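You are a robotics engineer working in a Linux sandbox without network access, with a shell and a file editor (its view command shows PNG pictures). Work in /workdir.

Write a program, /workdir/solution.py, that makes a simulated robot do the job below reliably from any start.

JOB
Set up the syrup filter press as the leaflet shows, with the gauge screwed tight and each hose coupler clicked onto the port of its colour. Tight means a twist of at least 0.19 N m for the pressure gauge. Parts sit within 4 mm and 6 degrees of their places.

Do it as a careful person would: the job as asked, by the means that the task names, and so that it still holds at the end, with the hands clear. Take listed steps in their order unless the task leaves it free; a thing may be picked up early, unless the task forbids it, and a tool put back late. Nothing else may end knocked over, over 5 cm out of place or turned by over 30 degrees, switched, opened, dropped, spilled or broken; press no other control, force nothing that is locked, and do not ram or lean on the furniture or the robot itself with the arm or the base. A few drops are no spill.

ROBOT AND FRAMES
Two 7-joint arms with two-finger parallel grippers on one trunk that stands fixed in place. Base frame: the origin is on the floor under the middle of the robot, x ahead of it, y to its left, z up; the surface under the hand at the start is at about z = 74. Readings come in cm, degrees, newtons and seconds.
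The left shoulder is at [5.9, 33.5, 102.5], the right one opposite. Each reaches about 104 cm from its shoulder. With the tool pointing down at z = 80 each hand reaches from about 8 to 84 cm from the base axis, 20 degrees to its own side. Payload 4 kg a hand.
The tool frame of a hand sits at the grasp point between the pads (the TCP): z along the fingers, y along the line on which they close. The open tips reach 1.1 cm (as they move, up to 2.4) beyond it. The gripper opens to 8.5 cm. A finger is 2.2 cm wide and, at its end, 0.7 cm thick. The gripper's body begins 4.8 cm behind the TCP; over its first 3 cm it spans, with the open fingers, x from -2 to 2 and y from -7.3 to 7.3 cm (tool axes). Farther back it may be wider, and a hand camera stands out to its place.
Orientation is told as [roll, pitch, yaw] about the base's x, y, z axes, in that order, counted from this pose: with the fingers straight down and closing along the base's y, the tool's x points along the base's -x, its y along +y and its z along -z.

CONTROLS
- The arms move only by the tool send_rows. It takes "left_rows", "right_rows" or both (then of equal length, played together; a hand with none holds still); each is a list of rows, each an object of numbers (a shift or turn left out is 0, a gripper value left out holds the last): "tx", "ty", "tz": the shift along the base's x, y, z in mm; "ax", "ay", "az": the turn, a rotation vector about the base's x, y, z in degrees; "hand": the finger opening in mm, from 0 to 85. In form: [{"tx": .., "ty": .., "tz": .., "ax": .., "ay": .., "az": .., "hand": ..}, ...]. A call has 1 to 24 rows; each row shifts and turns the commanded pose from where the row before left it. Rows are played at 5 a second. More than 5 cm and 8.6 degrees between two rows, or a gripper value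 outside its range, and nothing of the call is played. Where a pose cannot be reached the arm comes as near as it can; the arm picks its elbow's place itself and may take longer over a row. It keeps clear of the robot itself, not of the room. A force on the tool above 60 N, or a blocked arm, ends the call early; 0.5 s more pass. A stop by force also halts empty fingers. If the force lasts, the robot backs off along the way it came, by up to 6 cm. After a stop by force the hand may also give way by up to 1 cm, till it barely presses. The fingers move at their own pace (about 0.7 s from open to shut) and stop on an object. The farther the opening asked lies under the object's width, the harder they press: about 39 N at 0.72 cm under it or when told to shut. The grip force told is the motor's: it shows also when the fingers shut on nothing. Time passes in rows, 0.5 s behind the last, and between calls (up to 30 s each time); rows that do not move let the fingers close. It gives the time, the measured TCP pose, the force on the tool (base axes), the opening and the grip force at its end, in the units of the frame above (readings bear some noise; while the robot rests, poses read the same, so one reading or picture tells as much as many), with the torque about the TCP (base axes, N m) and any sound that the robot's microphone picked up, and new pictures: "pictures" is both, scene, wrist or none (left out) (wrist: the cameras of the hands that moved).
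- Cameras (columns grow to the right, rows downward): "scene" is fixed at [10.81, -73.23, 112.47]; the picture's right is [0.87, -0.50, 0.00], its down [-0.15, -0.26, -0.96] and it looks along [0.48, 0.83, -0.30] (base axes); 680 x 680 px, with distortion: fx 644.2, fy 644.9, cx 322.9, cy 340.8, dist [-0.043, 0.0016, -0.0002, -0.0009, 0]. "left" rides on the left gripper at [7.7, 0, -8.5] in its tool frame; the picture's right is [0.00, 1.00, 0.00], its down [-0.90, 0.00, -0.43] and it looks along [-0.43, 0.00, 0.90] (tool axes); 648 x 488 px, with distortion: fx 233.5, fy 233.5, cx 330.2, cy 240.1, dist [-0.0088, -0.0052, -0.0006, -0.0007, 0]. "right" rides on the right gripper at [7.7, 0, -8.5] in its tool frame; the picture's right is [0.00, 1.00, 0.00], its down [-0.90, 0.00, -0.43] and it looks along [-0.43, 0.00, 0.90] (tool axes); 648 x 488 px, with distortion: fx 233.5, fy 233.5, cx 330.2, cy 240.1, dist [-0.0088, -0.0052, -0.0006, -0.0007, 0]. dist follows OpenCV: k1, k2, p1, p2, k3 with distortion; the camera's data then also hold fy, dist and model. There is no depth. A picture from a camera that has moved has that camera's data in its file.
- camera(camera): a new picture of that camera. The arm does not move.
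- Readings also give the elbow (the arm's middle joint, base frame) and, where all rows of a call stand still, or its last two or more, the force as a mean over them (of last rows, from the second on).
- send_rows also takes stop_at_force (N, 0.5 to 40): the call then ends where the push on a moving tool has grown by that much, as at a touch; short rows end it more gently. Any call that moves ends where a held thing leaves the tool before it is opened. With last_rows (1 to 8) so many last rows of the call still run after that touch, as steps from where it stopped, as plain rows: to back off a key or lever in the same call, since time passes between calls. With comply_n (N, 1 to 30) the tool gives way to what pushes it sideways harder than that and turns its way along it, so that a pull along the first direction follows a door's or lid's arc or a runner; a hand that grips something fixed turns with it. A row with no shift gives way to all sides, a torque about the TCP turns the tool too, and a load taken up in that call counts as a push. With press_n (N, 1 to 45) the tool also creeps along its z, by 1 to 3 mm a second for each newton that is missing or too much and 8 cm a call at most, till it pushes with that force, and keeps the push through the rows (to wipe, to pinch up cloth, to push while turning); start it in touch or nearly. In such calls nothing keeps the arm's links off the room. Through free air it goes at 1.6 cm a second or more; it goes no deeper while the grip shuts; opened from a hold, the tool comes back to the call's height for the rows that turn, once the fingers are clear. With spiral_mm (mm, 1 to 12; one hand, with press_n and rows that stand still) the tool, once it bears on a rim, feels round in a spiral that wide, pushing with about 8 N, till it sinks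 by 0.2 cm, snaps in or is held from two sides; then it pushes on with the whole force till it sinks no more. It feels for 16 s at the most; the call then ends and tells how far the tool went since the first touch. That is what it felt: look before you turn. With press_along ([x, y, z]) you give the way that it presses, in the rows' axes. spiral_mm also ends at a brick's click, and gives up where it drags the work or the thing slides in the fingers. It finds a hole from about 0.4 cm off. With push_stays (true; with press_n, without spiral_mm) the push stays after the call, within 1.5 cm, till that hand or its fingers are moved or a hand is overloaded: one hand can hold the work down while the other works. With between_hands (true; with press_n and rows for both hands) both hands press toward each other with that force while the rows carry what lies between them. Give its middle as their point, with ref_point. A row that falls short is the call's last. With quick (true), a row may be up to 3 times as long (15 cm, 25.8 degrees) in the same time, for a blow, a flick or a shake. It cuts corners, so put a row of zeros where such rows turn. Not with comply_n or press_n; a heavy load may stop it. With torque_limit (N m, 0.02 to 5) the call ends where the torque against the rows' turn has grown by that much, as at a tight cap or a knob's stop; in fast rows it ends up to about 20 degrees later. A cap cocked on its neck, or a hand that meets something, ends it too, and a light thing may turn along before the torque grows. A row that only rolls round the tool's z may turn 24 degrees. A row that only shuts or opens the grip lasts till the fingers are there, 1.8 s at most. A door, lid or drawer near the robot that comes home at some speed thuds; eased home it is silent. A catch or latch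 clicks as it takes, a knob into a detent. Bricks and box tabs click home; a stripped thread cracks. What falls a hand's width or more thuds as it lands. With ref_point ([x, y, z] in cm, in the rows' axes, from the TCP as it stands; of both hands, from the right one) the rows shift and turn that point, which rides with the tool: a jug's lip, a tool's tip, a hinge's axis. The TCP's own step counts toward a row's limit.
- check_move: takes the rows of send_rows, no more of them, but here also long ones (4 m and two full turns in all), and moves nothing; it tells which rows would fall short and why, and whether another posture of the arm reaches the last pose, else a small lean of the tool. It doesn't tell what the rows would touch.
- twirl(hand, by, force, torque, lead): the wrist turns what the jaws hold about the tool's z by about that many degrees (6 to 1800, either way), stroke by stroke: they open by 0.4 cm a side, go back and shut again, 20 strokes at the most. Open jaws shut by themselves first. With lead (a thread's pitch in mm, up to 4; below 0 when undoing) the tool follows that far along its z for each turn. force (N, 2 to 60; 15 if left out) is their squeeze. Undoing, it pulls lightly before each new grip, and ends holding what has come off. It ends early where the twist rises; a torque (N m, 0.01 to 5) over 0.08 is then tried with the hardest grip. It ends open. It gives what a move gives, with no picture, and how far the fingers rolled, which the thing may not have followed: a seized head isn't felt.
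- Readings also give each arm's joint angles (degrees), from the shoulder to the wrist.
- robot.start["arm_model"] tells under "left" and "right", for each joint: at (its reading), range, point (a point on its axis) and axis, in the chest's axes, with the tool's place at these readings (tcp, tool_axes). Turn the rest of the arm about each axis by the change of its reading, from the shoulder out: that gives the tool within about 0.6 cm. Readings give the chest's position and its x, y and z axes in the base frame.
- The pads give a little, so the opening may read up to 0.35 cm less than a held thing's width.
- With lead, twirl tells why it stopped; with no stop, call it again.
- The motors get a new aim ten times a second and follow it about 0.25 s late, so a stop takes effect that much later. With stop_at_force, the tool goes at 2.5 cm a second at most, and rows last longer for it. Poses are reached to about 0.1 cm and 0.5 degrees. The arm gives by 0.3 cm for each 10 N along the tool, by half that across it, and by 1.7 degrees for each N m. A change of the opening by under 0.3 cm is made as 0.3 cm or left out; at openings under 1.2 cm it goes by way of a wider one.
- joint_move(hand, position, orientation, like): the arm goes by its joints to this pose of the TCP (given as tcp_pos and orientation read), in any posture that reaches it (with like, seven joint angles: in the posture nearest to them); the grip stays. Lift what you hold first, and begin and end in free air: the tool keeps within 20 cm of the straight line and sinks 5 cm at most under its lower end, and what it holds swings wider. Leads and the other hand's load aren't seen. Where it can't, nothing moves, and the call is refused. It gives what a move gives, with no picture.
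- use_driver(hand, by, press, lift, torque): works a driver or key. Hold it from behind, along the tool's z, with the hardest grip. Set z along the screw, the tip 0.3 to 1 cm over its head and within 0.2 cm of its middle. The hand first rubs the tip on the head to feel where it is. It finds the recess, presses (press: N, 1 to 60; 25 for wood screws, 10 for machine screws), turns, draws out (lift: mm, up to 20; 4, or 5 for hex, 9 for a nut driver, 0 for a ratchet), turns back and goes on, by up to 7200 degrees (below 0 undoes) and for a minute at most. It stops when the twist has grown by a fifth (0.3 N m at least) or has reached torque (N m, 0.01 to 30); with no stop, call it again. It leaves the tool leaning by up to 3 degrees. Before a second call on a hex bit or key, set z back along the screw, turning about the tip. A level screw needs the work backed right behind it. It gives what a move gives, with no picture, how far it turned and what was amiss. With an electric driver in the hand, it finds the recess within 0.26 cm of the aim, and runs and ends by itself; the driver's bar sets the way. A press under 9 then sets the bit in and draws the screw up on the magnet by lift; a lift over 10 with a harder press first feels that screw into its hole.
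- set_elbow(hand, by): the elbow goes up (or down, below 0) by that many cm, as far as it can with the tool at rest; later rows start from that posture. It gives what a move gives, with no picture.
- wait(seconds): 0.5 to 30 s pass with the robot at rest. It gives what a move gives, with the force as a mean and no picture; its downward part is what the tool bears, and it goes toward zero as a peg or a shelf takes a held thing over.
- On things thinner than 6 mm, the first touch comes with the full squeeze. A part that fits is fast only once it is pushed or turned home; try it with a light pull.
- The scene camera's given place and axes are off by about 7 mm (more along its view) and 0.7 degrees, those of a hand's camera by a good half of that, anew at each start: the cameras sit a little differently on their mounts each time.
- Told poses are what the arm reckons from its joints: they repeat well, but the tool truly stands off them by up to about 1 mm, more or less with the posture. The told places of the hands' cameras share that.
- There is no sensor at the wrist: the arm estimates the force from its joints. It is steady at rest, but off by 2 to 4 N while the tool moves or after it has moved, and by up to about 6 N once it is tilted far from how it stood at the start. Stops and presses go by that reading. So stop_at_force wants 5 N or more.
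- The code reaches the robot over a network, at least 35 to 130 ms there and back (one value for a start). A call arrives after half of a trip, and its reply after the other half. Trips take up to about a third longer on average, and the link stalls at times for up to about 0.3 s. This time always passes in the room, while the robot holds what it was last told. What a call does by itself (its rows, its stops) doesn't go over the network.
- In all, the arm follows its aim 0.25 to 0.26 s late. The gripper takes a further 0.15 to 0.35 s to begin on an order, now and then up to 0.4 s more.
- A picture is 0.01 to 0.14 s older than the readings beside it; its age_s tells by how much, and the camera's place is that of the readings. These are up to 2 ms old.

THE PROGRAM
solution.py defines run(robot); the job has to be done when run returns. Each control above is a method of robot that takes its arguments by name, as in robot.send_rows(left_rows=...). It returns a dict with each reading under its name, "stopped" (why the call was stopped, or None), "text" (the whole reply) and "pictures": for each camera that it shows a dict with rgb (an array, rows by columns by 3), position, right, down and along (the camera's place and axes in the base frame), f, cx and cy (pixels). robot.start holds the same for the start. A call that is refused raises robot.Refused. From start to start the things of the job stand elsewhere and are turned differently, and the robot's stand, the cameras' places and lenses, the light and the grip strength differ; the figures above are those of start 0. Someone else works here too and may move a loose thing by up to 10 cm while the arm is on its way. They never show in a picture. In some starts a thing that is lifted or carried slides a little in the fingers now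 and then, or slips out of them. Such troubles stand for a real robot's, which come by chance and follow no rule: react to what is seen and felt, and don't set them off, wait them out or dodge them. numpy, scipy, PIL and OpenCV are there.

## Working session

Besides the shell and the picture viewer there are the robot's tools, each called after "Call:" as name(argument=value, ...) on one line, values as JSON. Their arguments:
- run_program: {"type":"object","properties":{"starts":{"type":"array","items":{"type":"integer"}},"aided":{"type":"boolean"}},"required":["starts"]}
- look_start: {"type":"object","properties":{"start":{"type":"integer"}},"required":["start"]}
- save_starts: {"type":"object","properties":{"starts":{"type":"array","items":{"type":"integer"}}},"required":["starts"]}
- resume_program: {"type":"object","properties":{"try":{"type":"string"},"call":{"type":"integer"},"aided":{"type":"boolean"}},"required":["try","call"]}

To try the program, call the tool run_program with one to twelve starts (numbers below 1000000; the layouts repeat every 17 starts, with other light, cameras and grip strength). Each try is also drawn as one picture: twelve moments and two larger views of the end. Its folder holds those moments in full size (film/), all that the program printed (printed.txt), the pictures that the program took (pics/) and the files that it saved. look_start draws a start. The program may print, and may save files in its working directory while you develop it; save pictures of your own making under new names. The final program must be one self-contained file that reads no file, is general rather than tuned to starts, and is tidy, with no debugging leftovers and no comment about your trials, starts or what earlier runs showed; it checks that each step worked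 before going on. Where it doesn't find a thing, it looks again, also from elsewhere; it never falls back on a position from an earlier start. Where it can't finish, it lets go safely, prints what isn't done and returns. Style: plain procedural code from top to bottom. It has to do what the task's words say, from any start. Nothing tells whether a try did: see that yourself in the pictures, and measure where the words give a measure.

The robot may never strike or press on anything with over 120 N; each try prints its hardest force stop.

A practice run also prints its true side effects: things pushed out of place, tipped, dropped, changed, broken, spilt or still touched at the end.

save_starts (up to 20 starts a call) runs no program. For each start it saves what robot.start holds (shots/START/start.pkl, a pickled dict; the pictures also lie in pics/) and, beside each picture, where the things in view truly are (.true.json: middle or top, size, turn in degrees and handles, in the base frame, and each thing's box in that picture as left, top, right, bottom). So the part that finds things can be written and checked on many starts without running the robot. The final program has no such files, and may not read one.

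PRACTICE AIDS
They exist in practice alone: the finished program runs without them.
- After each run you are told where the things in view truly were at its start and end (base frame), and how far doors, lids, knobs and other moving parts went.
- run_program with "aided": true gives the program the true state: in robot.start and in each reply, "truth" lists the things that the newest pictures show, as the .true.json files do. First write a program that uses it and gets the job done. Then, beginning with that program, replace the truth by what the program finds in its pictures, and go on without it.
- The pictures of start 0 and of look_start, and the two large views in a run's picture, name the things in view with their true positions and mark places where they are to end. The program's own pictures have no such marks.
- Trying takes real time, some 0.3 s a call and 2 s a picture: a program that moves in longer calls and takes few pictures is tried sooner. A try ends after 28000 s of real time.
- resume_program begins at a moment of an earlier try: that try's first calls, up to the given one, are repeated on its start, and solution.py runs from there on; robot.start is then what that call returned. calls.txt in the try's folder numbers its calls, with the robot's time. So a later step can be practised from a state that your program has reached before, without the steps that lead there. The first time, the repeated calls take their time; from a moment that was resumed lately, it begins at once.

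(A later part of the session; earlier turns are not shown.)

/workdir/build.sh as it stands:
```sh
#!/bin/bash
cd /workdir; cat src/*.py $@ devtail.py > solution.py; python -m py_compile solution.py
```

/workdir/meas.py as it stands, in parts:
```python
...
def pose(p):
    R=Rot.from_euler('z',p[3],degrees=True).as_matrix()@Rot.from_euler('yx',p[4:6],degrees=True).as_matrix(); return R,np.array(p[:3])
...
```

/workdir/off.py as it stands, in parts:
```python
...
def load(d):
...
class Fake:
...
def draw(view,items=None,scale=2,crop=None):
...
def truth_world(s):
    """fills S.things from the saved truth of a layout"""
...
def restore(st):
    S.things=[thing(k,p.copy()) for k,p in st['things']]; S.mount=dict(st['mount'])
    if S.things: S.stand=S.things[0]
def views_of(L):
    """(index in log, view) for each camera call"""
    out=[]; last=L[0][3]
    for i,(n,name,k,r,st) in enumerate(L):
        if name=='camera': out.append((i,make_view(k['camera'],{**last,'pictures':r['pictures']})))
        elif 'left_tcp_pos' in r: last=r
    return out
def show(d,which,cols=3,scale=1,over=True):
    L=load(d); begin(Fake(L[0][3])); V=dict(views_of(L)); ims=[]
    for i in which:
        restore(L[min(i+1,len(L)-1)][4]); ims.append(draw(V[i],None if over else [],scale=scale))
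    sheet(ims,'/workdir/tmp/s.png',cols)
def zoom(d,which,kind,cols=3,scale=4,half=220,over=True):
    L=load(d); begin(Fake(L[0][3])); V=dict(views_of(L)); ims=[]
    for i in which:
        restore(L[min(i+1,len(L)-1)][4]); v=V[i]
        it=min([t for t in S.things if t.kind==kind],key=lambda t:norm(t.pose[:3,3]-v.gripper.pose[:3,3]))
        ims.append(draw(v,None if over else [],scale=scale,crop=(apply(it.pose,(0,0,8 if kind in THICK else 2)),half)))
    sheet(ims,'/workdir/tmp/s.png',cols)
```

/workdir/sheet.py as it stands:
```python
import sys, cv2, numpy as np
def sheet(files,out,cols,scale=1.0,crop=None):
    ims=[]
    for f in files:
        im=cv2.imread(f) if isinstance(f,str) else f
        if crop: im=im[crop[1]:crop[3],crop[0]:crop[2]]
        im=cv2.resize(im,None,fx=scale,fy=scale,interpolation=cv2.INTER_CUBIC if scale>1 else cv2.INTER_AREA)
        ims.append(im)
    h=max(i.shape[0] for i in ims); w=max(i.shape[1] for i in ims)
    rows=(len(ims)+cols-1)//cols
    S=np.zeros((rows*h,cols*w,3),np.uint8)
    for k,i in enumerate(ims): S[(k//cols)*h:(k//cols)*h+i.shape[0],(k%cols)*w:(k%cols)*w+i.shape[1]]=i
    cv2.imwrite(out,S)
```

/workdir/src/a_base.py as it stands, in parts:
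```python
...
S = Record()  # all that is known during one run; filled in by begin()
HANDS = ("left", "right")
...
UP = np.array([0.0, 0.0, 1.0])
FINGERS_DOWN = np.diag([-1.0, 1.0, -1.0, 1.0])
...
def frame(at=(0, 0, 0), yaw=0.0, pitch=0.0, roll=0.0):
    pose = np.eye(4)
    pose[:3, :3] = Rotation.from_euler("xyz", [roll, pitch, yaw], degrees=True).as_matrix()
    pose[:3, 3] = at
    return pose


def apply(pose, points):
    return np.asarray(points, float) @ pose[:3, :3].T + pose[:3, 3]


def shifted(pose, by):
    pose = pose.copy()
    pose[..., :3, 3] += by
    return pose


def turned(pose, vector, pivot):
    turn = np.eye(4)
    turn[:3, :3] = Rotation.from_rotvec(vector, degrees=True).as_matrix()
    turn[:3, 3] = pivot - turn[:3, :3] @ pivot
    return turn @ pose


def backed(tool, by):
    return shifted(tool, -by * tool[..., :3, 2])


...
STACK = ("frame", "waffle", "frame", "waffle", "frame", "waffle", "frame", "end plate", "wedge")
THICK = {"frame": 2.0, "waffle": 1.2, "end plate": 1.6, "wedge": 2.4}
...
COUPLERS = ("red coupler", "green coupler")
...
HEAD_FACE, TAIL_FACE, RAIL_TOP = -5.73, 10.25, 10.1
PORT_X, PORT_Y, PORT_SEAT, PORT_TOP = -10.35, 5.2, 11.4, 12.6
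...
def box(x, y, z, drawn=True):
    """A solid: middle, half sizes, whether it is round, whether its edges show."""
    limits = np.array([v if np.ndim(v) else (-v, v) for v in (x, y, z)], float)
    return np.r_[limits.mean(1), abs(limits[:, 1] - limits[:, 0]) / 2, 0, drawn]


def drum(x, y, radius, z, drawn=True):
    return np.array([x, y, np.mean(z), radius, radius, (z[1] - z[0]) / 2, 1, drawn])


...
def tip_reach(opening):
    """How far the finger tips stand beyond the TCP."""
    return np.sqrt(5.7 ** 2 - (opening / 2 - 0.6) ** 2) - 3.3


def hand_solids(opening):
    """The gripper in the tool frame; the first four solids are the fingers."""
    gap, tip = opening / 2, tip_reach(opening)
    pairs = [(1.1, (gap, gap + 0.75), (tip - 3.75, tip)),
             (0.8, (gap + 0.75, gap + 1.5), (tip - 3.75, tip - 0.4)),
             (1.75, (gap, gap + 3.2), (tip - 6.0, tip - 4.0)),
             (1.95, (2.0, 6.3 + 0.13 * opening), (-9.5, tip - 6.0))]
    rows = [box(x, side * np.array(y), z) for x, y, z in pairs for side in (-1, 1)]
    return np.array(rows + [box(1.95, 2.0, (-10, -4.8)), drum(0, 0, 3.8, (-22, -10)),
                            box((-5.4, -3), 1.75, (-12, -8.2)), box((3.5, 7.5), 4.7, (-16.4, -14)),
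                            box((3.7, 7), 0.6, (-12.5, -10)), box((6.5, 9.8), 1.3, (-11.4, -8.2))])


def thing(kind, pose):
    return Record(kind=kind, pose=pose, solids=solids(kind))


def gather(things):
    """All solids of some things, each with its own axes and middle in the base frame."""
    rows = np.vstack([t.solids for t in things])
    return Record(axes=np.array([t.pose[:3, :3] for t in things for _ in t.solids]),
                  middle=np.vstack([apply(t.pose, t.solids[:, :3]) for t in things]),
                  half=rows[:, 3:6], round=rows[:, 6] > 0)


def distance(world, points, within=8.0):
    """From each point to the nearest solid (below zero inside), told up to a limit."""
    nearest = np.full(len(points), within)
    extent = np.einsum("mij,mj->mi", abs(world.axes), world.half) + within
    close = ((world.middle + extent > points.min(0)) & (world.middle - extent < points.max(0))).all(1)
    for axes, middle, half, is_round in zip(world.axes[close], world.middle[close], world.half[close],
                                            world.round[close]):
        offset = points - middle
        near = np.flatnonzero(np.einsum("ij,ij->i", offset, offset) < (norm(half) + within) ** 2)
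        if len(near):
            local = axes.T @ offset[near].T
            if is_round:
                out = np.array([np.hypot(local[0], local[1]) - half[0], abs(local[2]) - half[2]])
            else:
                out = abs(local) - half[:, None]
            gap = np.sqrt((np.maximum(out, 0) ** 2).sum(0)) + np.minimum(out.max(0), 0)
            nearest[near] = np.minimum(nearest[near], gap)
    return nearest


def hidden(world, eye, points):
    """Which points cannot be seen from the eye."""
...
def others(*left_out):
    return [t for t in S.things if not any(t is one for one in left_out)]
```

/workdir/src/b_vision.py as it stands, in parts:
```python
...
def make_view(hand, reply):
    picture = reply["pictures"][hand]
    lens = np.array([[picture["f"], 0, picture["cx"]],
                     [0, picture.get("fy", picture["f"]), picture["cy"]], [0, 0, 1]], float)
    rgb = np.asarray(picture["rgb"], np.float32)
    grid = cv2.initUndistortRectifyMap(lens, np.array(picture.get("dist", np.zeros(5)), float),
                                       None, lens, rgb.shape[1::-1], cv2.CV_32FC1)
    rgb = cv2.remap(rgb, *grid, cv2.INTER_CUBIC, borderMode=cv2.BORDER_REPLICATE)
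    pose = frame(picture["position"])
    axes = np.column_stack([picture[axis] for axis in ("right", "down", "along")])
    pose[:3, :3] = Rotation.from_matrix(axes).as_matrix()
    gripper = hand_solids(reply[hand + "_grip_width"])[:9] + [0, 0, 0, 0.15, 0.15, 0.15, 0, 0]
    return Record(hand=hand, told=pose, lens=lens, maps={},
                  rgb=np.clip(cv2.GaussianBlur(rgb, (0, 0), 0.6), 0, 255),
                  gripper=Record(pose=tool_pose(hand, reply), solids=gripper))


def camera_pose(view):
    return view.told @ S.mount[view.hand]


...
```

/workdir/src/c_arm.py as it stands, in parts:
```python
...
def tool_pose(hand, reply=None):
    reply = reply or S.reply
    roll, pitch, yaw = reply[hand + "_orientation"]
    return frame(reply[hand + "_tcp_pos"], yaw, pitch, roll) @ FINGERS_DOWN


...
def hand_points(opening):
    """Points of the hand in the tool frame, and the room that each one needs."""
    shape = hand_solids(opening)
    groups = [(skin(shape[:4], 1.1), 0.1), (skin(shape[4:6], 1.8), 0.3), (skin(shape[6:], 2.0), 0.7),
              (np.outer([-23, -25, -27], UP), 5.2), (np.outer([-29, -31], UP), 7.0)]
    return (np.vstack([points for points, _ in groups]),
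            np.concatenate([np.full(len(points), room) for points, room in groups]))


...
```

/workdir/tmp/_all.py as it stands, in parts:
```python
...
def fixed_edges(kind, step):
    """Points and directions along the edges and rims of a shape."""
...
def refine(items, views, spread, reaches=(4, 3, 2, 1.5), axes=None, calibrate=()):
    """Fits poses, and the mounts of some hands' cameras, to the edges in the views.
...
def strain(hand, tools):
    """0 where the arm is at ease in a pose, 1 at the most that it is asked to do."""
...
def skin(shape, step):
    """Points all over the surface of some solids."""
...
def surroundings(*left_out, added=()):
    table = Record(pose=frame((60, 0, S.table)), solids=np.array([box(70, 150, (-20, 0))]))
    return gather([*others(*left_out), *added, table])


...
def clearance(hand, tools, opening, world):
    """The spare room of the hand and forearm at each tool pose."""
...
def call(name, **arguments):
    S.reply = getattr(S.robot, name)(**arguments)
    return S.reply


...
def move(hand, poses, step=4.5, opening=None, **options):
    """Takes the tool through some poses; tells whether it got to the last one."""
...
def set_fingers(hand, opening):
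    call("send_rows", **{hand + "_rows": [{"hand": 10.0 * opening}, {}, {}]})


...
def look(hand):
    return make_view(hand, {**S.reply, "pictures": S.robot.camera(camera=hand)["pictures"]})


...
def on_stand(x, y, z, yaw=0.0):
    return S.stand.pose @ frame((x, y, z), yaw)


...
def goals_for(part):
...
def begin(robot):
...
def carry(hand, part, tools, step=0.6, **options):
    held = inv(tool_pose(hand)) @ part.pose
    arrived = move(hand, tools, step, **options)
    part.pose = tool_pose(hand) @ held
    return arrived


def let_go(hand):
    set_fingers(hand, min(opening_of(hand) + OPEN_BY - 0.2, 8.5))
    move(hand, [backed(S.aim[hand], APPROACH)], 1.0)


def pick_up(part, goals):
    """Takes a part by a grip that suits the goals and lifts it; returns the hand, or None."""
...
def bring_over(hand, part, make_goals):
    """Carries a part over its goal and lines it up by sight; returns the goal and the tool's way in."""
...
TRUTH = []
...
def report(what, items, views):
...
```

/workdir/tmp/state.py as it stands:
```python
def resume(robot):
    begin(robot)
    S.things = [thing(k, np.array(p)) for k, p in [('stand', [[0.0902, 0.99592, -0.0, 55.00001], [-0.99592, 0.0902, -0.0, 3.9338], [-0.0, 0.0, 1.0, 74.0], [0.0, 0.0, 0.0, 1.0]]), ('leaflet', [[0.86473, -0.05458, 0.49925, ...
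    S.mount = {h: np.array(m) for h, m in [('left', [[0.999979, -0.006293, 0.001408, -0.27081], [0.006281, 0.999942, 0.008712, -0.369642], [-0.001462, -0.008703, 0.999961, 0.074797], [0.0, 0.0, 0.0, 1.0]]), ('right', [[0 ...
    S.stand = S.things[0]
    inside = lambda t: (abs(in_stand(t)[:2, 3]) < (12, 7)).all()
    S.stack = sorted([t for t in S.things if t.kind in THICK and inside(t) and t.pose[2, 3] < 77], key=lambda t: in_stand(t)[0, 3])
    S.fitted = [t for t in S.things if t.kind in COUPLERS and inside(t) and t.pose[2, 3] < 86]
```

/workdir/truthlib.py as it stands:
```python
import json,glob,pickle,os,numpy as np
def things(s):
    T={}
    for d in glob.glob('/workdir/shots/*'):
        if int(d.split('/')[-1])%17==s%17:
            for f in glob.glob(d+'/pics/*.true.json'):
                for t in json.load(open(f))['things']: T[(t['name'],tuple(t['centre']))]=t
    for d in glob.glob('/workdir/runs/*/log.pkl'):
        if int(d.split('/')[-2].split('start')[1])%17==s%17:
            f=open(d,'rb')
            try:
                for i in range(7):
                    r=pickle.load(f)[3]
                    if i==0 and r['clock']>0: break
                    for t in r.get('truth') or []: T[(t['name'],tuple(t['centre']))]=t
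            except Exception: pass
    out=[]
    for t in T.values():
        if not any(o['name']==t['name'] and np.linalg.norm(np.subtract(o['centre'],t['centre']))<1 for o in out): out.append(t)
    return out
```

```bash
cd /workdir && cat > t_nook.py <<'EOF'
from off import *
rng=np.random.default_rng(0); ims=[]
for s in (5,6,11,12,16):
    truth_world(s)
    x=HEAD_FACE
    for k in STACK:
        part=[t for t in others(*S.stack) if t.kind==k][0]; part.pose=on_stand(x+THICK[k]/2,0,2); x+=THICK[k]; S.stack.append(part)
    part=max([t for t in S.things if t.kind in COUPLERS],key=lambda t:t.pose[0,3]); world=surroundings(part)
    print(s,'gaps',{t.kind:round(float(distance(gather([t]),apply(part.pose,skin(part.solids,.5)),20).min()),1) for t in S.things if t.kind in('plinth','stand','waffle holder')})
    def tools(v,mode,flip):
        # roll about axis, tilt, skew, depth, along
        out=[]
        for roll,tilt,skew,depth,along in v:
            z={'body':1.2,'barb':3.7,'end':2.3}[mode]
            if mode=='end': t=frame(yaw=roll)@frame((0,along,z),pitch=90+tilt/4)@frame((0,0,-depth),yaw=90+flip+skew/2)
            else: t=frame(yaw=roll)@frame((0,0,z+along),pitch=90)@frame(yaw=skew)@frame(pitch=tilt)@frame((0,0,-depth),yaw=flip)
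            out.append(backed(part.pose@t@FINGERS_DOWN,tip_reach(W[mode])))
        return np.array(out)
    W={'body':2.28,'barb':1.15,'end':4.6}
    for mode in W:
      for sk in (0,25):
        lo=np.array([-50,-60,-sk,0.3,-0.6]); hi=np.array([50,60,sk,0.9,0.6]); best=(-9,)
        for hand in HANDS:
          for flip in (0,180):
            v=rng.uniform(lo,hi,(200,5))
            for it in range(5):
                T=tools(v,mode,flip); op=W[mode]+1.0+(0.5 if sk else 0)
                c=np.minimum(clearance(hand,T,op,world),(1-strain(hand,T))*2); o=np.argsort(-c)[:12]
                if c[o[0]]>best[0]: best=(round(c[o[0]],2),hand,flip,v[o[0]].round(1))
                v=np.clip(v[rng.choice(o,80)]+rng.normal(size=(80,5))*(hi-lo)*0.12/(it+1),lo,hi)
        print('   ',mode,sk,*best)
    c=apply(part.pose,(0,0,2.3))
    X,Y=np.meshgrid(c[0]+np.arange(12,-22,-0.1),c[1]+np.arange(19,-19,-0.1),indexing='ij'); im=np.full((*X.shape,3),255,np.uint8)
    for z,c in ((75.1,180),(78,140),(81,110),(84.5,60),(87,20)):
        im[(distance(gather(S.things),np.c_[X.ravel(),Y.ravel(),np.full(X.size,z)])<0).reshape(X.shape)]=c
    cv2.putText(im,str(s),(5,25),0,1,(0,0,255),2); im[-1]=0; im[:,-1]=0; ims.append(im)
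sheet(ims,'tmp/s.png',5)
EOF
python t_nook.py
```

```text
5 gaps {'stand': 2.0, 'plinth': 0.0, 'waffle holder': 7.0}
    body 0 -9
    body 25 -8.21 right 0 [ 50.  -60.  -25.    0.6  -0. ]
    barb 0 -9
    barb 25 -8.19 left 0 [ 50.  -60.  -25.    0.9  -0.2]
    end 0 -9
    end 25 -9
6 gaps {'stand': 5.0, 'plinth': 0.0, 'waffle holder': 1.0}
    body 0 -9
    body 25 -8.2 right 180 [50.  60.  25.   0.7  0.1]
    barb 0 -9
    barb 25 -8.2 right 180 [50.  60.  25.   0.8  0.5]
    end 0 -9
    end 25 -9
11 gaps {'stand': 4.0, 'plinth': 0.0, 'waffle holder': 1.0}
    body 0 -9
    body 25 -8.19 left 0 [ 50.  -60.  -25.    0.9  -0.2]
    barb 0 -9
    barb 25 -8.95 left 180 [ 50.  -60.  -25.    0.9  -0.1]
    end 0 -9
    end 25 -9
12 gaps {'stand': 4.0, 'plinth': 1.0, 'waffle holder': 7.0}
    body 0 -9
    body 25 -8.19 left 0 [ 50.  -60.  -25.    0.9  -0.4]
    barb 0 -9
    barb 25 -8.19 right 180 [50.  60.  25.   0.9  0.5]
    end 0 -9
    end 25 -9
16 gaps {'stand': 3.0, 'plinth': 0.0, 'waffle holder': 4.0}
    body 0 -9
    body 25 -8.21 right 0 [-50.  -60.   25.    0.6   0.3]
    barb 0 -9
    barb 25 -8.2 right 0 [-50.  -60.   25.    0.7  -0.3]
    end 0 -9
    end 25 -9
```

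View /workdir/tmp/s.png

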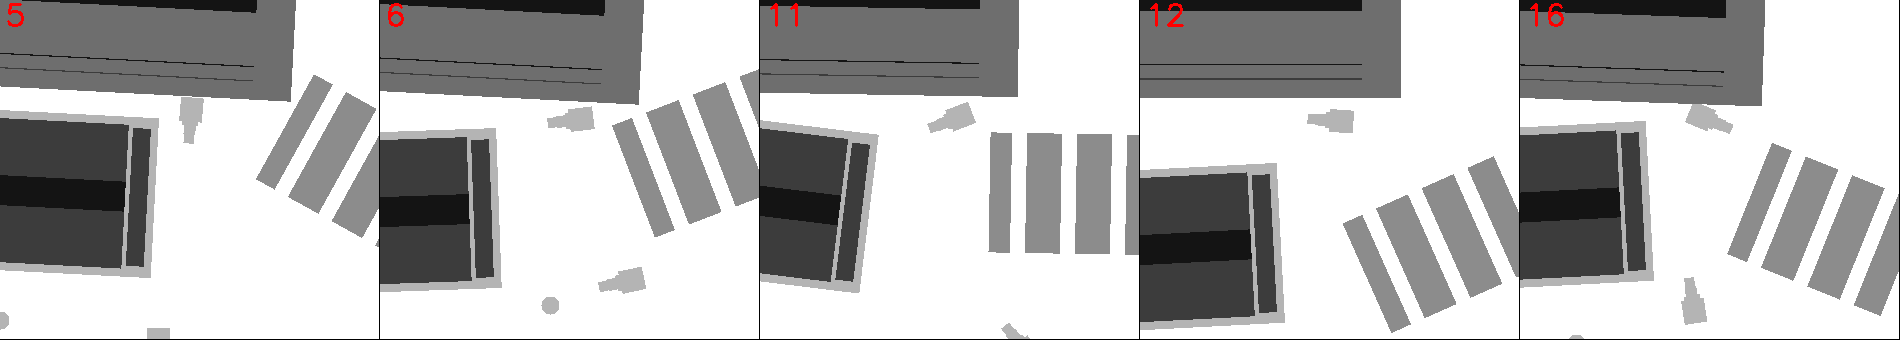

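```bash
cd /workdir && sed -i 's/frame(yaw=roll)/frame(yaw=roll+180)/g; s/,20).min()/,20.).min()/' t_nook.py && sed -i 's/nearest = np.full(len(points), within)/nearest = np.full(len(points), float(within))/' src/a_base.py && python t_nook.py
```

```text
5 gaps {'stand': 2.0, 'plinth': 0.1, 'waffle holder': 7.2}
    body 0 -0.74 right 180 [-24.5  -5.9   0.    0.5   0.2]
    body 25 -0.7 right 0 [-23.2  -6.2  -7.1   0.6   0.5]
    barb 0 -0.63 right 180 [-24.2   8.4   0.    0.5  -0.5]
    barb 25 -0.65 right 0 [-25.3   4.7   7.4   0.6  -0.4]
    end 0 -1.86 right 0 [ -0.  -60.    0.    0.3   0.4]
    end 25 -1.98 left 180 [ -6.  -60.    3.7   0.3  -0.3]
6 gaps {'stand': 5.2, 'plinth': 0.4, 'waffle holder': 1.7}
    body 0 -0.77 right 180 [-34.8 -13.2   0.    0.3   0.3]
    body 25 -0.78 left 0 [-36.4   2.9  24.3   0.3   0.6]
    barb 0 -0.23 left 180 [-30.8  -4.7   0.    0.3  -0.1]
    barb 25 -0.37 left 180 [-31.7  -2.8   3.6   0.3   0.6]
    end 0 -0.19 right 0 [ -9.3 -21.5   0.    0.3  -0.6]
    end 25 -0.3 left 0 [-16.1 -21.5  -1.3   0.3   0.2]
11 gaps {'stand': 5.0, 'plinth': 0.6, 'waffle holder': 1.8}
    body 0 -0.56 right 180 [-26.2 -18.1   0.    0.3   0.6]
    body 25 -0.63 left 180 [-11.7 -32.4  23.    0.3   0.2]
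    barb 0 -0.11 right 180 [-25.9  -6.7   0.    0.3   0.5]
    barb 25 -0.13 right 180 [-27.1  -7.9 -12.5   0.3   0.5]
    end 0 -0.3 right 0 [-14.  -39.    0.    0.3  -0.6]
    end 25 -0.2 left 0 [-20.  -39.9  12.1   0.3  -0.2]
12 gaps {'stand': 5.0, 'plinth': 1.1, 'waffle holder': 7.8}
    body 0 -0.46 right 180 [-29.5   6.5   0.    0.3  -0.4]
    body 25 -0.61 right 0 [-29.1   6.7 -19.5   0.3   0.1]
    barb 0 -0.35 right 180 [-31.9   8.7   0.    0.3  -0. ]
    barb 25 -0.37 right 180 [-35.1  14.   19.7   0.3  -0.6]
    end 0 0.2 right 0 [-18.4 -17.5   0.    0.5   0.4]
    end 25 0.33 right 0 [-17.4  -4.7 -16.7   0.4  -0.5]
16 gaps {'stand': 3.9, 'plinth': -0.3, 'waffle holder': 4.2}
    body 0 -1.1 left 180 [ 36.  -29.9   0.    0.4   0.4]
    body 25 -1.02 right 180 [ 32.4 -19.7 -25.    0.3   0.1]
    barb 0 -0.27 right 180 [ 27.3 -12.3   0.    0.3   0.3]
    barb 25 -0.25 right 180 [ 15.4 -23.8 -24.9   0.3   0.5]
    end 0 -0.67 left 0 [ 13.1 -35.8   0.    0.4   0.6]
    end 25 -0.66 left 0 [ 14.3 -30.   25.    0.6  -0.2]
```

```bash
cd /workdir && python - <<'EOF'
p='src/a_base.py'; s=open(p).read()
a=s.index("def hand_solids"); b=s.index("def thing(")
s=s[:a]+'''def finger_solids(opening):
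    gap, tip = opening / 2, tip_reach(opening)
    halves = [(1.1, (gap, gap + 0.72), (tip - 3.75, tip)), (0.8, (gap + 0.72, gap + 1.45), (tip - 4.4, tip - 0.6))]
    return np.array([box(x, side * np.array(y), z) for x, y, z in halves for side in (-1, 1)])


def link_solids(opening):
    """The bars that carry the fingers, each as a chain of small blocks."""
    gap, tip = opening / 2, tip_reach(opening)
    swing = np.arcsin((0.6 - gap) / 5.7) + 0.58
    knuckle = (3.06 + 3.17 * np.cos(swing), 3.17 * np.sin(swing) - 8.35)
    inner, outer = (gap + 0.75, tip - 4.45), (gap + 2.55, tip - 5.1)
    bars = [(1.85, inner, (1.32, -7.75), 7), (1.35, outer, knuckle, 7), (1.35, knuckle, (3.06, -8.35), 4),
            (0.8, inner, outer, 3)]
    return np.array([box(x, (side * y - 0.55, side * y + 0.55), (z - 0.55, z + 0.55))
                     for x, one, two, count in bars for y, z in np.linspace(one, two, count) for side in (-1, 1)])


def palm_solids():
    """The gripper's body with the camera and its bracket."""
    return np.array([box(2.0, 3.7, (-10, -7.6)), box(2.0, 2.0, (-7.6, -6.0)), drum(0, 0, 3.8, (-22, -10)),
                     box((-5.4, -3), 1.75, (-12, -8.2)), box((3.5, 7.5), 4.7, (-16.4, -14)),
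                     box((3.7, 7), 0.6, (-12.5, -10)), box((6.5, 9.8), 1.3, (-11.4, -8.2))])


'''+s[b:]
open(p,'w').write(s)
p='src/b_vision.py'; s=open(p).read()
s=s.replace('''    gripper = hand_solids(reply[hand + "_grip_width"])[:9] + [0, 0, 0, 0.15, 0.15, 0.15, 0, 0]''','''    opening = reply[hand + "_grip_width"]
    gripper = np.vstack([finger_solids(opening), link_solids(opening), palm_solids()[:2]])
    gripper[:, 3:6] += 0.15''')
open(p,'w').write(s)
p='src/c_arm.py'; s=open(p).read()
s=s.replace('''    shape = hand_solids(opening)
    groups = [(skin(shape[:4], 1.1), 0.1), (skin(shape[4:6], 1.8), 0.3), (skin(shape[6:], 2.0), 0.7),
''','''    groups = [(skin(finger_solids(opening), 1.1), 0.1), (skin(link_solids(opening), 1.9), 0.25),
              (skin(palm_solids(), 2.0), 0.7),
''')
open(p,'w').write(s)
EOF
python - <<'EOF'
from off import *
import json
L=load('008_start0'); begin(Fake(L[0][3])); V=dict(views_of(L)); ims=[]
for i in (6,26):
    restore(L[-1][4]); v=V[i]; u,w=np.meshgrid(np.arange(648),np.arange(488))
    P=apply(camera_pose(v),np.c_[u.ravel(),w.ravel(),np.ones(u.size)]@inv(v.lens).T*30)
    g=gather([v.gripper]); m=np.concatenate([hidden(g,camera_pose(v)[:3,3],p) for p in np.array_split(P,40)]).reshape(488,648).astype(np.uint8)
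    im=draw(v,[],1); im[cv2.morphologyEx(m,cv2.MORPH_GRADIENT,np.ones((2,2)))>0]=(255,0,255); ims.append(im)
# scene views of the right gripper at the start
for s in (0,):
    st=pickle.load(open(f'shots/{s}/start.pkl','rb')); p=st['pictures']['scene']; T=tool_pose('right',st)
    R=np.array([p['right'],p['down'],p['along']]); K=np.array([[p['f'],0,p['cx']],[0,p['fy'],p['cy']],[0,0,1]])
    pts=apply(T,hand_points(8.5)[0]); uv=cv2.projectPoints((pts-p['position'])@R.T,np.zeros(3),np.zeros(3),K,p['dist'])[0][:,0]
    im=cv2.resize((255*(p['rgb'][:,:,::-1]/255)**0.55).astype(np.uint8),None,fx=2.7,fy=2.7)
    for a in uv*2.7: cv2.circle(im,tuple(int(x) for x in a),1,(255,0,255),-1)
    ims.append(im[:488,520:1168])
sheet(ims,'tmp/s.png',3); print(len(hand_points(3.0)[0]))
EOF
```

```text
915
```

View /workdir/tmp/s.png

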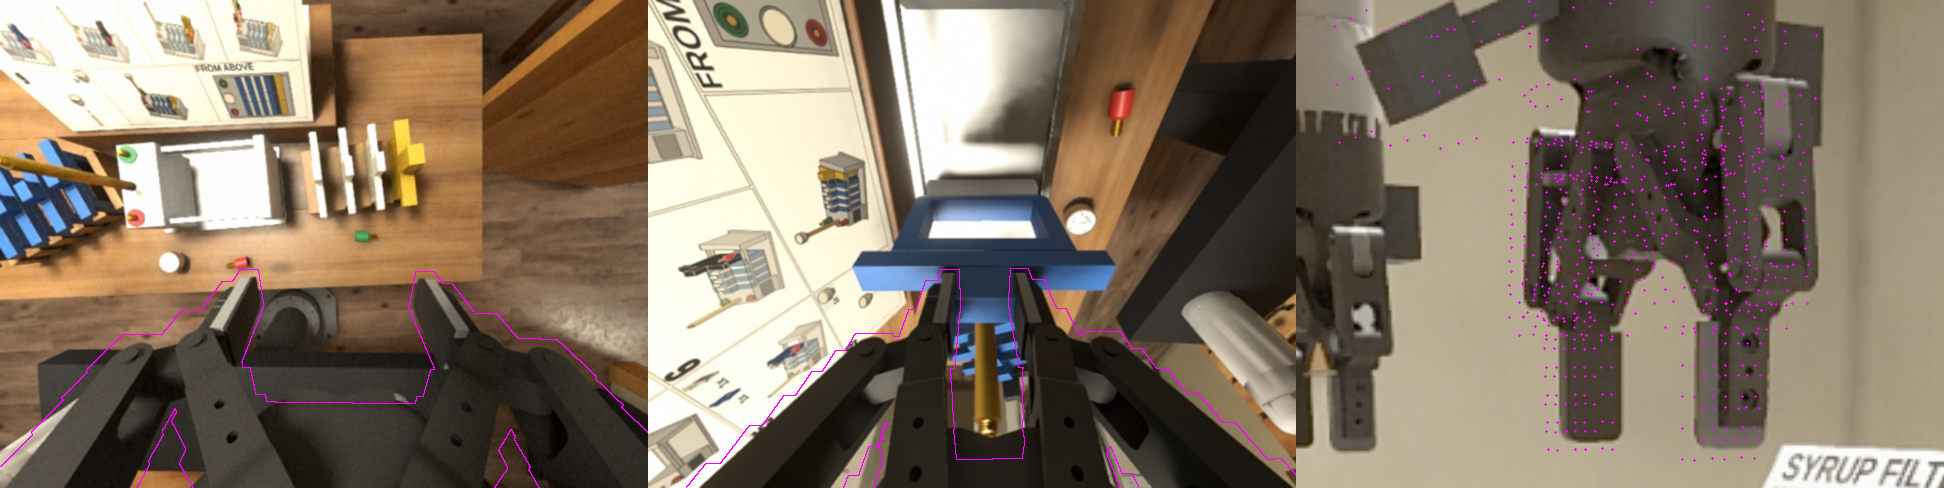

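```bash
cd /workdir && sed -i 's/box(2.0, 2.0, (-7.6, -6.0))/box(2.0, 2.0, (-7.6, -5.0))/' src/a_base.py && sed -i 's/op=W\[mode\]+1.0+(0.5 if sk else 0)/op=W[mode]+0.8+(0.5 if sk else 0)/' t_nook.py && time python t_nook.py
```

```text
5 gaps {'stand': 2.0, 'plinth': 0.1, 'waffle holder': 7.2}
    body 0 -0.14 right 0 [-18.7 -11.8   0.    0.3   0.6]
    body 25 -0.27 right 0 [-18.3 -13.   -4.9   0.4   0. ]
    barb 0 0.15 right 0 [-19.6  -2.8   0.    0.3   0.6]
    barb 25 0.06 right 0 [-17.8  -4.8   7.3   0.3  -0.1]
    end 0 -1.6 left 0 [ -3.9 -60.    0.    0.3  -0.5]
    end 25 -1.78 left 180 [-12.6 -60.    4.3   0.3  -0.4]
6 gaps {'stand': 5.2, 'plinth': 0.4, 'waffle holder': 1.7}
    body 0 -0.58 left 180 [-37.5  -0.4   0.    0.3   0.2]
    body 25 -0.67 left 0 [-33.7   1.5  25.    0.3   0.6]
    barb 0 -0.04 left 180 [-29.   -0.5   0.    0.3  -0.2]
    barb 25 -0.16 left 180 [-30.8   9.5  17.    0.3   0.5]
    end 0 0.05 right 0 [-19.  -32.3   0.    0.4   0.2]
    end 25 -0.05 left 0 [-12.7 -30.6 -21.8   0.4   0.5]
11 gaps {'stand': 5.0, 'plinth': 0.6, 'waffle holder': 1.8}
    body 0 -0.46 right 180 [-25.7 -11.9   0.    0.4   0.6]
    body 25 -0.32 left 180 [-14.6 -21.5  23.    0.3   0.6]
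    barb 0 0.15 left 180 [-21.7   0.    0.    0.3   0.6]
    barb 25 0.06 left 180 [-21.8  -6.3 -12.7   0.3   0.3]
    end 0 -0.06 left 0 [-15.3 -50.3   0.    0.3   0.3]
    end 25 0.01 left 0 [ -5.7 -37.1  -2.3   0.4  -0.6]
12 gaps {'stand': 5.0, 'plinth': 1.1, 'waffle holder': 7.8}
    body 0 -0.25 right 180 [-28.1   0.5   0.    0.3  -0.4]
    body 25 -0.44 right 0 [-29.   -5.5 -24.7   0.4  -0.6]
    barb 0 -0.15 right 180 [-25.2   8.9   0.    0.4  -0.2]
    barb 25 -0.19 right 180 [-33.8  15.6  24.3   0.3  -0.6]
    end 0 0.42 right 0 [-24.6  -8.1   0.    0.4   0.4]
    end 25 0.41 right 0 [-17.1  -5.2 -14.3   0.4  -0.4]
16 gaps {'stand': 3.9, 'plinth': -0.3, 'waffle holder': 4.2}
    body 0 -0.89 left 0 [ 37.8 -20.3   0.    0.3   0.4]
    body 25 -0.97 right 180 [ 33.3 -18.2 -25.    0.3   0. ]
    barb 0 -0.09 right 180 [ 23.5 -11.6   0.    0.3   0.3]
    barb 25 -0.05 left 180 [  8.1 -26.7 -25.    0.3   0.4]
    end 0 -0.18 left 0 [ 13.6 -27.2   0.    0.4   0.6]
    end 25 -0.25 left 0 [ 13.  -20.5  10.2   0.5   0.4]
real	0m54.057s
user	1m15.758s
sys	0m3.361s
```

```bash
cd /workdir && cat > tmp/exp.py <<'EOF'
def g(hand, what):
    look(hand); print(what, [(t['centre'], t['yaw'], t['tilt'], t['foot_top_z']) for t in TRUTH if 'gauge' in t['name'] or 'stand' in t['name']])
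def run(robot):
    resume(robot)
    S.things.append(thing('gauge', frame((39.99, 14.17, 74))))
    part = S.things[-1]
    hand = pick_up(part, goals_for(part))
    goal, tools = bring_over(hand, part, goals_for)
    axis = on_stand(PORT_X, 0, 0)[:3, 3]
    carry(hand, part, [tools[0]] + [turned(tools[0], a * UP, axis) for a in (7.5, 15, 22.5, 30)])
    carry(hand, part, [turned(tools[-1], 30 * UP, axis)], 0.12, stop_at_force=6)
    g(hand, 'touch')
    top = S.aim[hand]
    for n in range(30):
        a = shifted(top, -min(0.7, n * 0.2 / 6) * UP)
        way = [shifted(turned(a, -t * UP, axis), -t / 360 * 0.2 * UP) for t in np.linspace(0, 60, 13)]
        if n:
            set_fingers(hand, 5.2); move(hand, way[::-2]); set_fingers(hand, 0)
        opts = dict(press_n=6, press_along=[0, 0, -1]) if n == 0 else {}
        move(hand, way[1:], torque_limit=0.4, **opts)
        if n == 0: S.aim[hand] = tool_pose(hand)
        stop = S.reply['stopped']
        if n < 3 or stop: g(hand, f'stroke {n}')
        if stop and n > 15: break
    for lim in (0.3, 0.3, 0.3, 0.3, 0.3):
        move(hand, [turned(S.aim[hand], -t * UP, axis) for t in np.linspace(1, 15, 15)], torque_limit=lim)
        call('wait', seconds=1); print(S.reply[hand + '_wrist_torque']); g(hand, 'more')
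    let_go(hand)
    g(hand, 'end')
EOF
./build.sh tmp/state.py tmp/exp.py
```

```text
(no output)
```

Call:
resume_program(try="008_start0", call=180, aided=true)

```text
start 0: the program ran to its end; ended at 676 s after 117 calls; force stops 0; side effects: none; picture: runs/010_start0/film.png
truly, at the start (base frame, cm): filter press stand middle [54.9, 4.0, 87.5], turned -85.0 degrees; filter frame middle [48.2, 39.8, 80.6], turned -62.0 degrees; waffle plate middle [56.5, -16.6, 81.3], turned -82.0 degrees; filter frame middle [50.6, 35.4, 80.6], turned -62.0 degrees; waffle plate middle [57.2, -21.6, 81.3], turned -82.0 degrees; filter frame middle [52.9, 30.9, 80.6], turned -62.0 degrees; waffle plate middle [57.9, -26.5, 81.3], turned -82.0 degrees; filter frame middle [55.3, 26.5, 80.6], turned -62.0 degrees; end plate middle [45.8, 44.2, 81.3], turned -62.0 degrees; closing wedge middle [58.7, -31.5, 82.0], turned -82.0 degrees; pressure gauge middle [40.0, 14.1, 75.5], turned -29.0 degrees; hose coupler middle [39.5, 0.8, 75.1], turned 104.0 degrees; hose coupler middle [45.7, -26.5, 75.1], turned -92.0 degrees; press leaflet middle [74.6, 5.9, 95.3], turned -87.0 degrees; slotted holder middle [57.6, -24.0, 76.5], turned -82.0 degrees; slotted holder middle [50.6, 35.4, 76.5], turned -62.0 degrees
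truly, at the end (base frame, cm): filter press stand middle [54.9, 4.0, 87.5], turned -85.0 degrees; filter frame middle [55.4, -1.0, 81.8], turned -85.0 degrees; waffle plate middle [54.7, 7.0, 82.5], turned -85.0 degrees; filter frame middle [55.1, 2.2, 81.8], turned -85.0 degrees; waffle plate middle [54.9, 3.8, 82.5], turned -85.0 degrees; filter frame middle [54.8, 5.4, 81.8], turned -85.0 degrees; waffle plate middle [55.3, 0.6, 82.5], turned -85.0 degrees; filter frame middle [54.5, 8.6, 81.8], turned -85.0 degrees; end plate middle [55.5, -2.8, 82.5], turned -85.0 degrees; closing wedge middle [55.8, -4.9, 83.2], turned -85.0 degrees; pressure gauge middle [49.4, 9.4, 86.9], turned -58.0 degrees; hose coupler middle [39.5, 0.8, 75.1], turned 104.0 degrees; hose coupler middle [45.7, -26.5, 75.1], turned -92.0 degrees; press leaflet middle [74.6, 5.9, 95.3], turned -87.0 degrees; slotted holder middle [50.6, 35.4, 76.5], turned -62.0 degrees
```

```bash
cd /workdir && d=$(ls -d runs/* | tail -1); grep -v '^ *$' $d/printed.txt | sed 's/  */ /g; s/ q \[[^]]*\]//' | grep -v camera | awk '!/#/ || /\{/ || /heard/ || NR<16' | cut -c1-220
```

```text
PLAN gauge lW10:0.8
 #2 395.1 send_ r [31.99, -40.03, 109.99] [0.1, -0.1, -120.1] F [-0.2, 0.1, -1.6] T [-0.11, -0.11, 0.06] w 4.02
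 #4 401.0 send_ l [40.62, 14.97, 81.87] [-0.2, 9.8, 45.3] F [0.6, 0.2, 1.3] T [-0.14, -0.13, 0.13] w 5.34
track gauge [40.07 14.16 75.53 -0. 0. 0. ] like 0.3 err [0.07 0.06 0.03] true yaw -29.0 tilt 0
 #6 404.3 send_ l {'stop_at_force': 10} [40.13, 14.27, 76.84] [-0.2, 9.8, 44.9] F [-0.3, -0.3, 1.4] T [-0.02, -0.19, 0.21] w 5.34
 #7 406.1 send_ l [40.15, 14.27, 76.87] [-0.2, 9.8, 44.9] F [-0.7, -0.1, 1.7] T [-0.01, -0.29, 0.18] w 4.17
 #8 408.2 send_ l [40.19, 14.24, 82.87] [-0.2, 9.8, 44.9] F [-0.8, -0.6, -1.1] T [-0.04, -0.34, 0.21] w 4.17
 #10 412.6 send_ l [54.15, 14.38, 105.84] [-0.1, 9.6, 80.3] F [-0.6, -0.5, -1.5] T [-0.21, -0.14, 0.25] w 4.17
held scores 0.05 0.11 [-0.14 0. -0.53] [ -0.02 -19.4 -0.01]
held moved [-0.14 0. -0.53] [ -0.02 -19.4 -0.01]
held gauge [ 54.09 13.97 104.92 19.34 -3.17 35.44] like 0.11 err [-0.11 -0.13 0.32] true yaw 6.0 tilt 0
stand stand [ 54.95 3.9 87.5 0. -0. -84.48] like 0.71 err [ 0.05 -0.1 -0. ] true yaw -85.0 tilt 0
 #13 414.9 send_ l [54.04, 14.88, 105.38] [-0.4, 28.9, 80.1] F [-1.9, -0.2, 0.0] T [0.14, -0.24, 0.33] w 4.17
held scores 0.58 0.53 [-0.15 -0.02 0.06] [-0.02 -0.59 -0.01]
held moved [-0.1 -0.01 0.02] [ 0.01 -0.25 0.01]
held gauge [ 53.97 14.26 104.58 0.52 -0.23 35.37] like 0.58 err [-0.13 -0.04 0.38] true yaw 5.0 tilt 19
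stand stand [ 54.96 3.95 87.5 -0. -0. -84.42] like 0.52 err [ 0.06 -0.05 -0. ] true yaw -85.0 tilt 0
 #16 420.4 send_ l {'stop_at_force': 6} [53.72, 14.83, 103.87] [-0.3, 29.4, 110.5] F [-1.3, 1.2, 2.9] T [-0.06, -0.21, 0.34] w 4.17
 #17 421.9 send_ l {'stop_at_force': 6} [53.69, 14.87, 103.86] [-0.2, 29.3, 110.5] F [-1.3, 1.6, 1.0] T [-0.12, -0.13, 0.23] w 4.17 stopped in row 5 (left hand): the force on the tool changed by as much as was asked; the
touch [([54.9, 4.0, 87.5], -85.0, 0, [74.0, 100.9]), ([54.0, 14.2, 102.7], 35.0, 20, [100.4, 105.0])]
 #19 425.4 send_ l {'torque_limit': 0.4, 'press_n': 6} [54.47, 14.86, 103.86] [-0.5, 29.6, 50.4] F [-0.8, 0.5, 5.5] T [0.13, -0.32, 0.06] w 4.17
stroke 0 [([54.9, 4.0, 87.5], -85.0, 0, [74.0, 100.9]), ([54.1, 14.3, 102.7], -25.0, 20, [100.3, 105.0])]
 #21 427.6 send_ l [54.47, 14.86, 103.85] [-0.4, 29.7, 50.4] F [-1.0, -2.1, 0.9] T [0.08, -0.3, 0.08] w 5.19 heard: thud
 #24 436.7 send_ l {'torque_limit': 0.4} [54.29, 14.73, 103.64] [0.0, 29.1, 50.4] F [-0.8, 1.1, 3.0] T [-0.22, -0.25, 0.26] w 0.0
stroke 1 [([54.9, 4.0, 87.5], -85.0, 0, [74.0, 100.9]), ([49.4, 9.3, 86.9], -58.0, 174, [85.1, 88.8])]
 #29 449.5 send_ l {'torque_limit': 0.4} [54.27, 14.69, 103.63] [0.1, 29.3, 50.7] F [-0.1, 0.3, 2.4] T [-0.06, -0.12, 0.16] w 0.0
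stroke 2 [([54.9, 4.0, 87.5], -85.0, 0, [74.0, 100.9]), ([49.4, 9.3, 86.9], -58.0, 174, [85.1, 88.8])]
 #34 460.2 send_ l {'torque_limit': 0.4} [54.29, 14.79, 103.6] [0.2, 29.0, 50.8] F [0.2, 1.9, 2.9] T [-0.03, -0.19, 0.31] w 0.0
 #38 470.9 send_ l {'torque_limit': 0.4} [54.26, 14.76, 103.62] [0.1, 29.3, 50.4] F [-1.0, 1.1, 3.7] T [0.08, -0.1, 0.2] w 0.0
 #42 482.9 send_ l {'torque_limit': 0.4} [54.23, 14.81, 103.59] [0.0, 28.9, 50.6] F [-0.7, 1.7, 4.2] T [-0.02, -0.27, 0.22] w 0.0
 #46 493.9 send_ l {'torque_limit': 0.4} [54.27, 14.84, 103.57] [0.3, 29.0, 50.6] F [-2.2, 3.4, 6.3] T [0.05, -0.48, 0.21] w 0.0
 #50 504.9 send_ l {'torque_limit': 0.4} [54.23, 14.88, 103.58] [0.3, 29.1, 51.0] F [-1.3, 3.5, 6.1] T [0.05, -0.15, 0.17] w 0.0
 #54 516.3 send_ l {'torque_limit': 0.4} [54.25, 14.84, 103.59] [0.4, 29.0, 50.9] F [0.5, 2.1, 5.6] T [0.17, -0.11, 0.08] w 0.0
 #58 527.5 send_ l {'torque_limit': 0.4} [54.27, 14.86, 103.57] [0.4, 29.1, 50.9] F [-0.2, 4.3, 6.1] T [-0.08, -0.22, 0.17] w 0.0
 #62 539.4 send_ l {'torque_limit': 0.4} [54.27, 14.87, 103.55] [0.0, 29.0, 50.6] F [0.5, 2.3, 5.9] T [0.33, -0.14, 0.09] w 0.0
 #66 550.5 send_ l {'torque_limit': 0.4} [54.26, 14.97, 103.53] [0.0, 29.1, 50.8] F [0.8, 1.4, 6.1] T [0.26, -0.22, 0.11] w 0.0
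 #70 561.5 send_ l {'torque_limit': 0.4} [54.27, 14.96, 103.51] [0.1, 28.9, 50.8] F [0.0, 4.5, 6.0] T [0.27, 0.0, -0.03] w 0.0
 #74 573.1 send_ l {'torque_limit': 0.4} [54.24, 14.97, 103.54] [0.1, 29.2, 50.9] F [-1.4, 4.3, 7.5] T [0.22, -0.4, 0.2] w 0.0
 #78 584.3 send_ l {'torque_limit': 0.4} [54.22, 14.97, 103.53] [-0.2, 29.1, 50.8] F [0.6, 3.8, 8.4] T [0.31, -0.32, 0.21] w 0.0
 #82 595.7 send_ l {'torque_limit': 0.4} [54.24, 15.03, 103.51] [0.2, 29.1, 51.1] F [-0.2, 4.4, 8.2] T [0.18, -0.4, 0.08] w 0.0
 #86 607.1 send_ l {'torque_limit': 0.4} [54.25, 14.99, 103.51] [0.1, 29.1, 51.0] F [-0.8, 5.5, 7.2] T [0.13, -0.43, 0.34] w 0.0
 #90 618.7 send_ l {'torque_limit': 0.4} [54.28, 15.02, 103.49] [0.1, 28.8, 50.8] F [0.6, 3.7, 7.8] T [0.25, -0.52, 0.1] w 0.0
 #94 629.8 send_ l {'torque_limit': 0.4} [54.24, 15.06, 103.48] [0.3, 29.1, 50.8] F [-0.6, 3.8, 8.5] T [0.24, -0.41, 0.25] w 0.0
 #98 639.4 send_ l {'torque_limit': 0.4} [53.64, 14.96, 103.51] [-0.1, 29.2, 95.3] F [0.1, 0.4, 0.3] T [0.11, -0.11, 0.1] w 0.0 stopped in row 4 (left hand): the held thing left the tool; the commanded pose is now the me
stroke 19 [([54.9, 4.0, 87.5], -85.0, 0, [74.0, 100.9]), ([49.4, 9.4, 86.9], -58.0, 174, [85.1, 88.8])]
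 #100 645.0 send_ l {'torque_limit': 0.3} [53.81, 15.04, 103.5] [-0.4, 29.2, 80.2] F [-0.5, -0.4, 2.8] T [0.25, -0.26, 0.17] w 0.0
[0.25, -0.26, 0.17]
more [([54.9, 4.0, 87.5], -85.0, 0, [74.0, 100.9]), ([49.4, 9.4, 86.9], -58.0, 174, [85.1, 88.8])]
 #103 650.8 send_ l {'torque_limit': 0.3} [54.01, 15.04, 103.51] [-0.3, 29.0, 65.2] F [0.6, 2.4, 4.0] T [0.13, -0.12, 0.15] w 0.0
[0.15, -0.13, 0.14]
more [([54.9, 4.0, 87.5], -85.0, 0, [74.0, 100.9]), ([49.4, 9.4, 86.9], -58.0, 174, [85.1, 88.7])]
 #106 658.0 send_ l {'torque_limit': 0.3} [54.14, 15.03, 103.53] [-0.4, 28.8, 50.7] F [0.4, 1.3, 4.1] T [0.1, -0.46, 0.38] w 0.0
[0.08, -0.46, 0.39]
more [([54.9, 4.0, 87.5], -85.0, 0, [74.0, 100.9]), ([49.4, 9.4, 86.9], -58.0, 174, [85.1, 88.7])]
 #109 663.6 send_ l {'torque_limit': 0.3} [54.27, 14.96, 103.59] [-0.1, 28.7, 35.6] F [0.6, 1.4, 5.1] T [0.16, -0.46, -0.02] w 0.0
[0.16, -0.47, -0.02]
more [([54.9, 4.0, 87.5], -85.0, 0, [74.0, 100.9]), ([49.4, 9.4, 86.9], -58.0, 174, [85.1, 88.7])]
 #112 670.9 send_ l {'torque_limit': 0.3} [54.44, 14.84, 103.63] [-0.5, 29.0, 20.6] F [2.4, 2.4, 6.1] T [-0.11, -0.04, 0.0] w 0.0
[-0.1, -0.04, 0.02]
more [([54.9, 4.0, 87.5], -85.0, 0, [74.0, 100.9]), ([49.4, 9.4, 86.9], -58.0, 174, [85.1, 88.7])]
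end [([54.9, 4.0, 87.5], -85.0, 0, [74.0, 100.9]), ([49.4, 9.4, 86.9], -58.0, 174, [85.1, 88.7])]
cpu 2 wall 369
```

```bash
cd /workdir && python -c "
from off import *
zoom('010_start0',[5,11,14],'gauge',half=260)"
```

```text
(no output)
```

View /workdir/tmp/s.png

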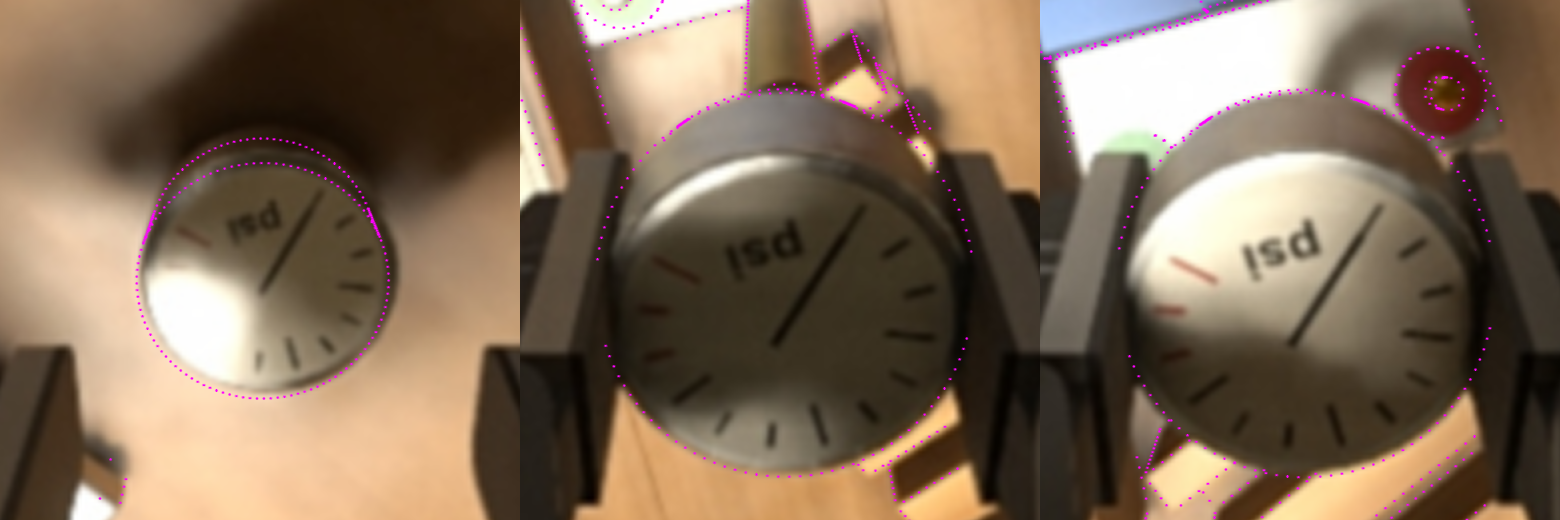

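```bash
cd /workdir && python - <<'EOF'
import off
from off import *
L=load('010_start0'); begin(Fake(L[0][3])); V=dict(views_of(L))
orig=off.solids; P=dict(r=2.1,lo=1.3,hi=2.9,rt=1.95)
held=inv(tool_pose('left',L[7][3]))@frame((40.02,14.15,74))
def setm(P):
    off.solids=lambda k: np.array([drum(0,0,.9,(0,P['lo']),False),drum(0,0,P['r'],(P['lo'],P['hi'])),drum(0,0,P['rt'],(P['hi'],3.07))]) if k=='gauge' else orig(k)
    fixed_edges.cache_clear()
setm(P); ims=[]
for i in (5,11,14):
    restore(L[i+1][4]); v=V[i]; it=S.things[-1]; TRUTH[:]=L[i][3]['truth']
    it.pose=v.gripper.pose@held if i>5 else frame((40.02,14.15,74))
    report('pred',[it],[v])
    refine([it],[v],(.1,.1,.05,.5,.5,0),(3,2,1.5,1.5)); report('fit',[it],[v])
    v.rgb=255*(v.rgb/255)**0.6
    ims.append(draw(v,[it],scale=5,crop=(apply(it.pose,(0,0,2.3)),290)))
sheet(ims,'tmp/s.png',3)
EOF
```

```text
pred gauge [40.02 14.15 75.53  0.    0.    0.  ] like 0.29 err [0.02 0.05 0.03] true yaw -29.0 tilt 0
fit gauge [39.98 14.18 75.54 -0.08 -0.04  0.  ] like 0.31 err [-0.02  0.08  0.04] true yaw -29.0 tilt 0
pred gauge [ 54.11  14.21 104.5    0.21   0.06  35.38] like 0.03 err [-0.09  0.11 -0.1 ] true yaw 6.0 tilt 0
fit gauge [ 54.12  14.29 104.55   0.34   0.06  35.38] like 0.05 err [-0.08  0.19 -0.05] true yaw 6.0 tilt 0
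pred gauge [ 53.93  14.29 104.18 -18.85   3.09  35.27] like 0.22 err [-0.17 -0.01 -0.02] true yaw 5.0 tilt 19
fit gauge [ 53.96  14.38 104.21 -18.84   3.12  35.27] like 0.23 err [-0.14  0.08  0.01] true yaw 5.0 tilt 19
```

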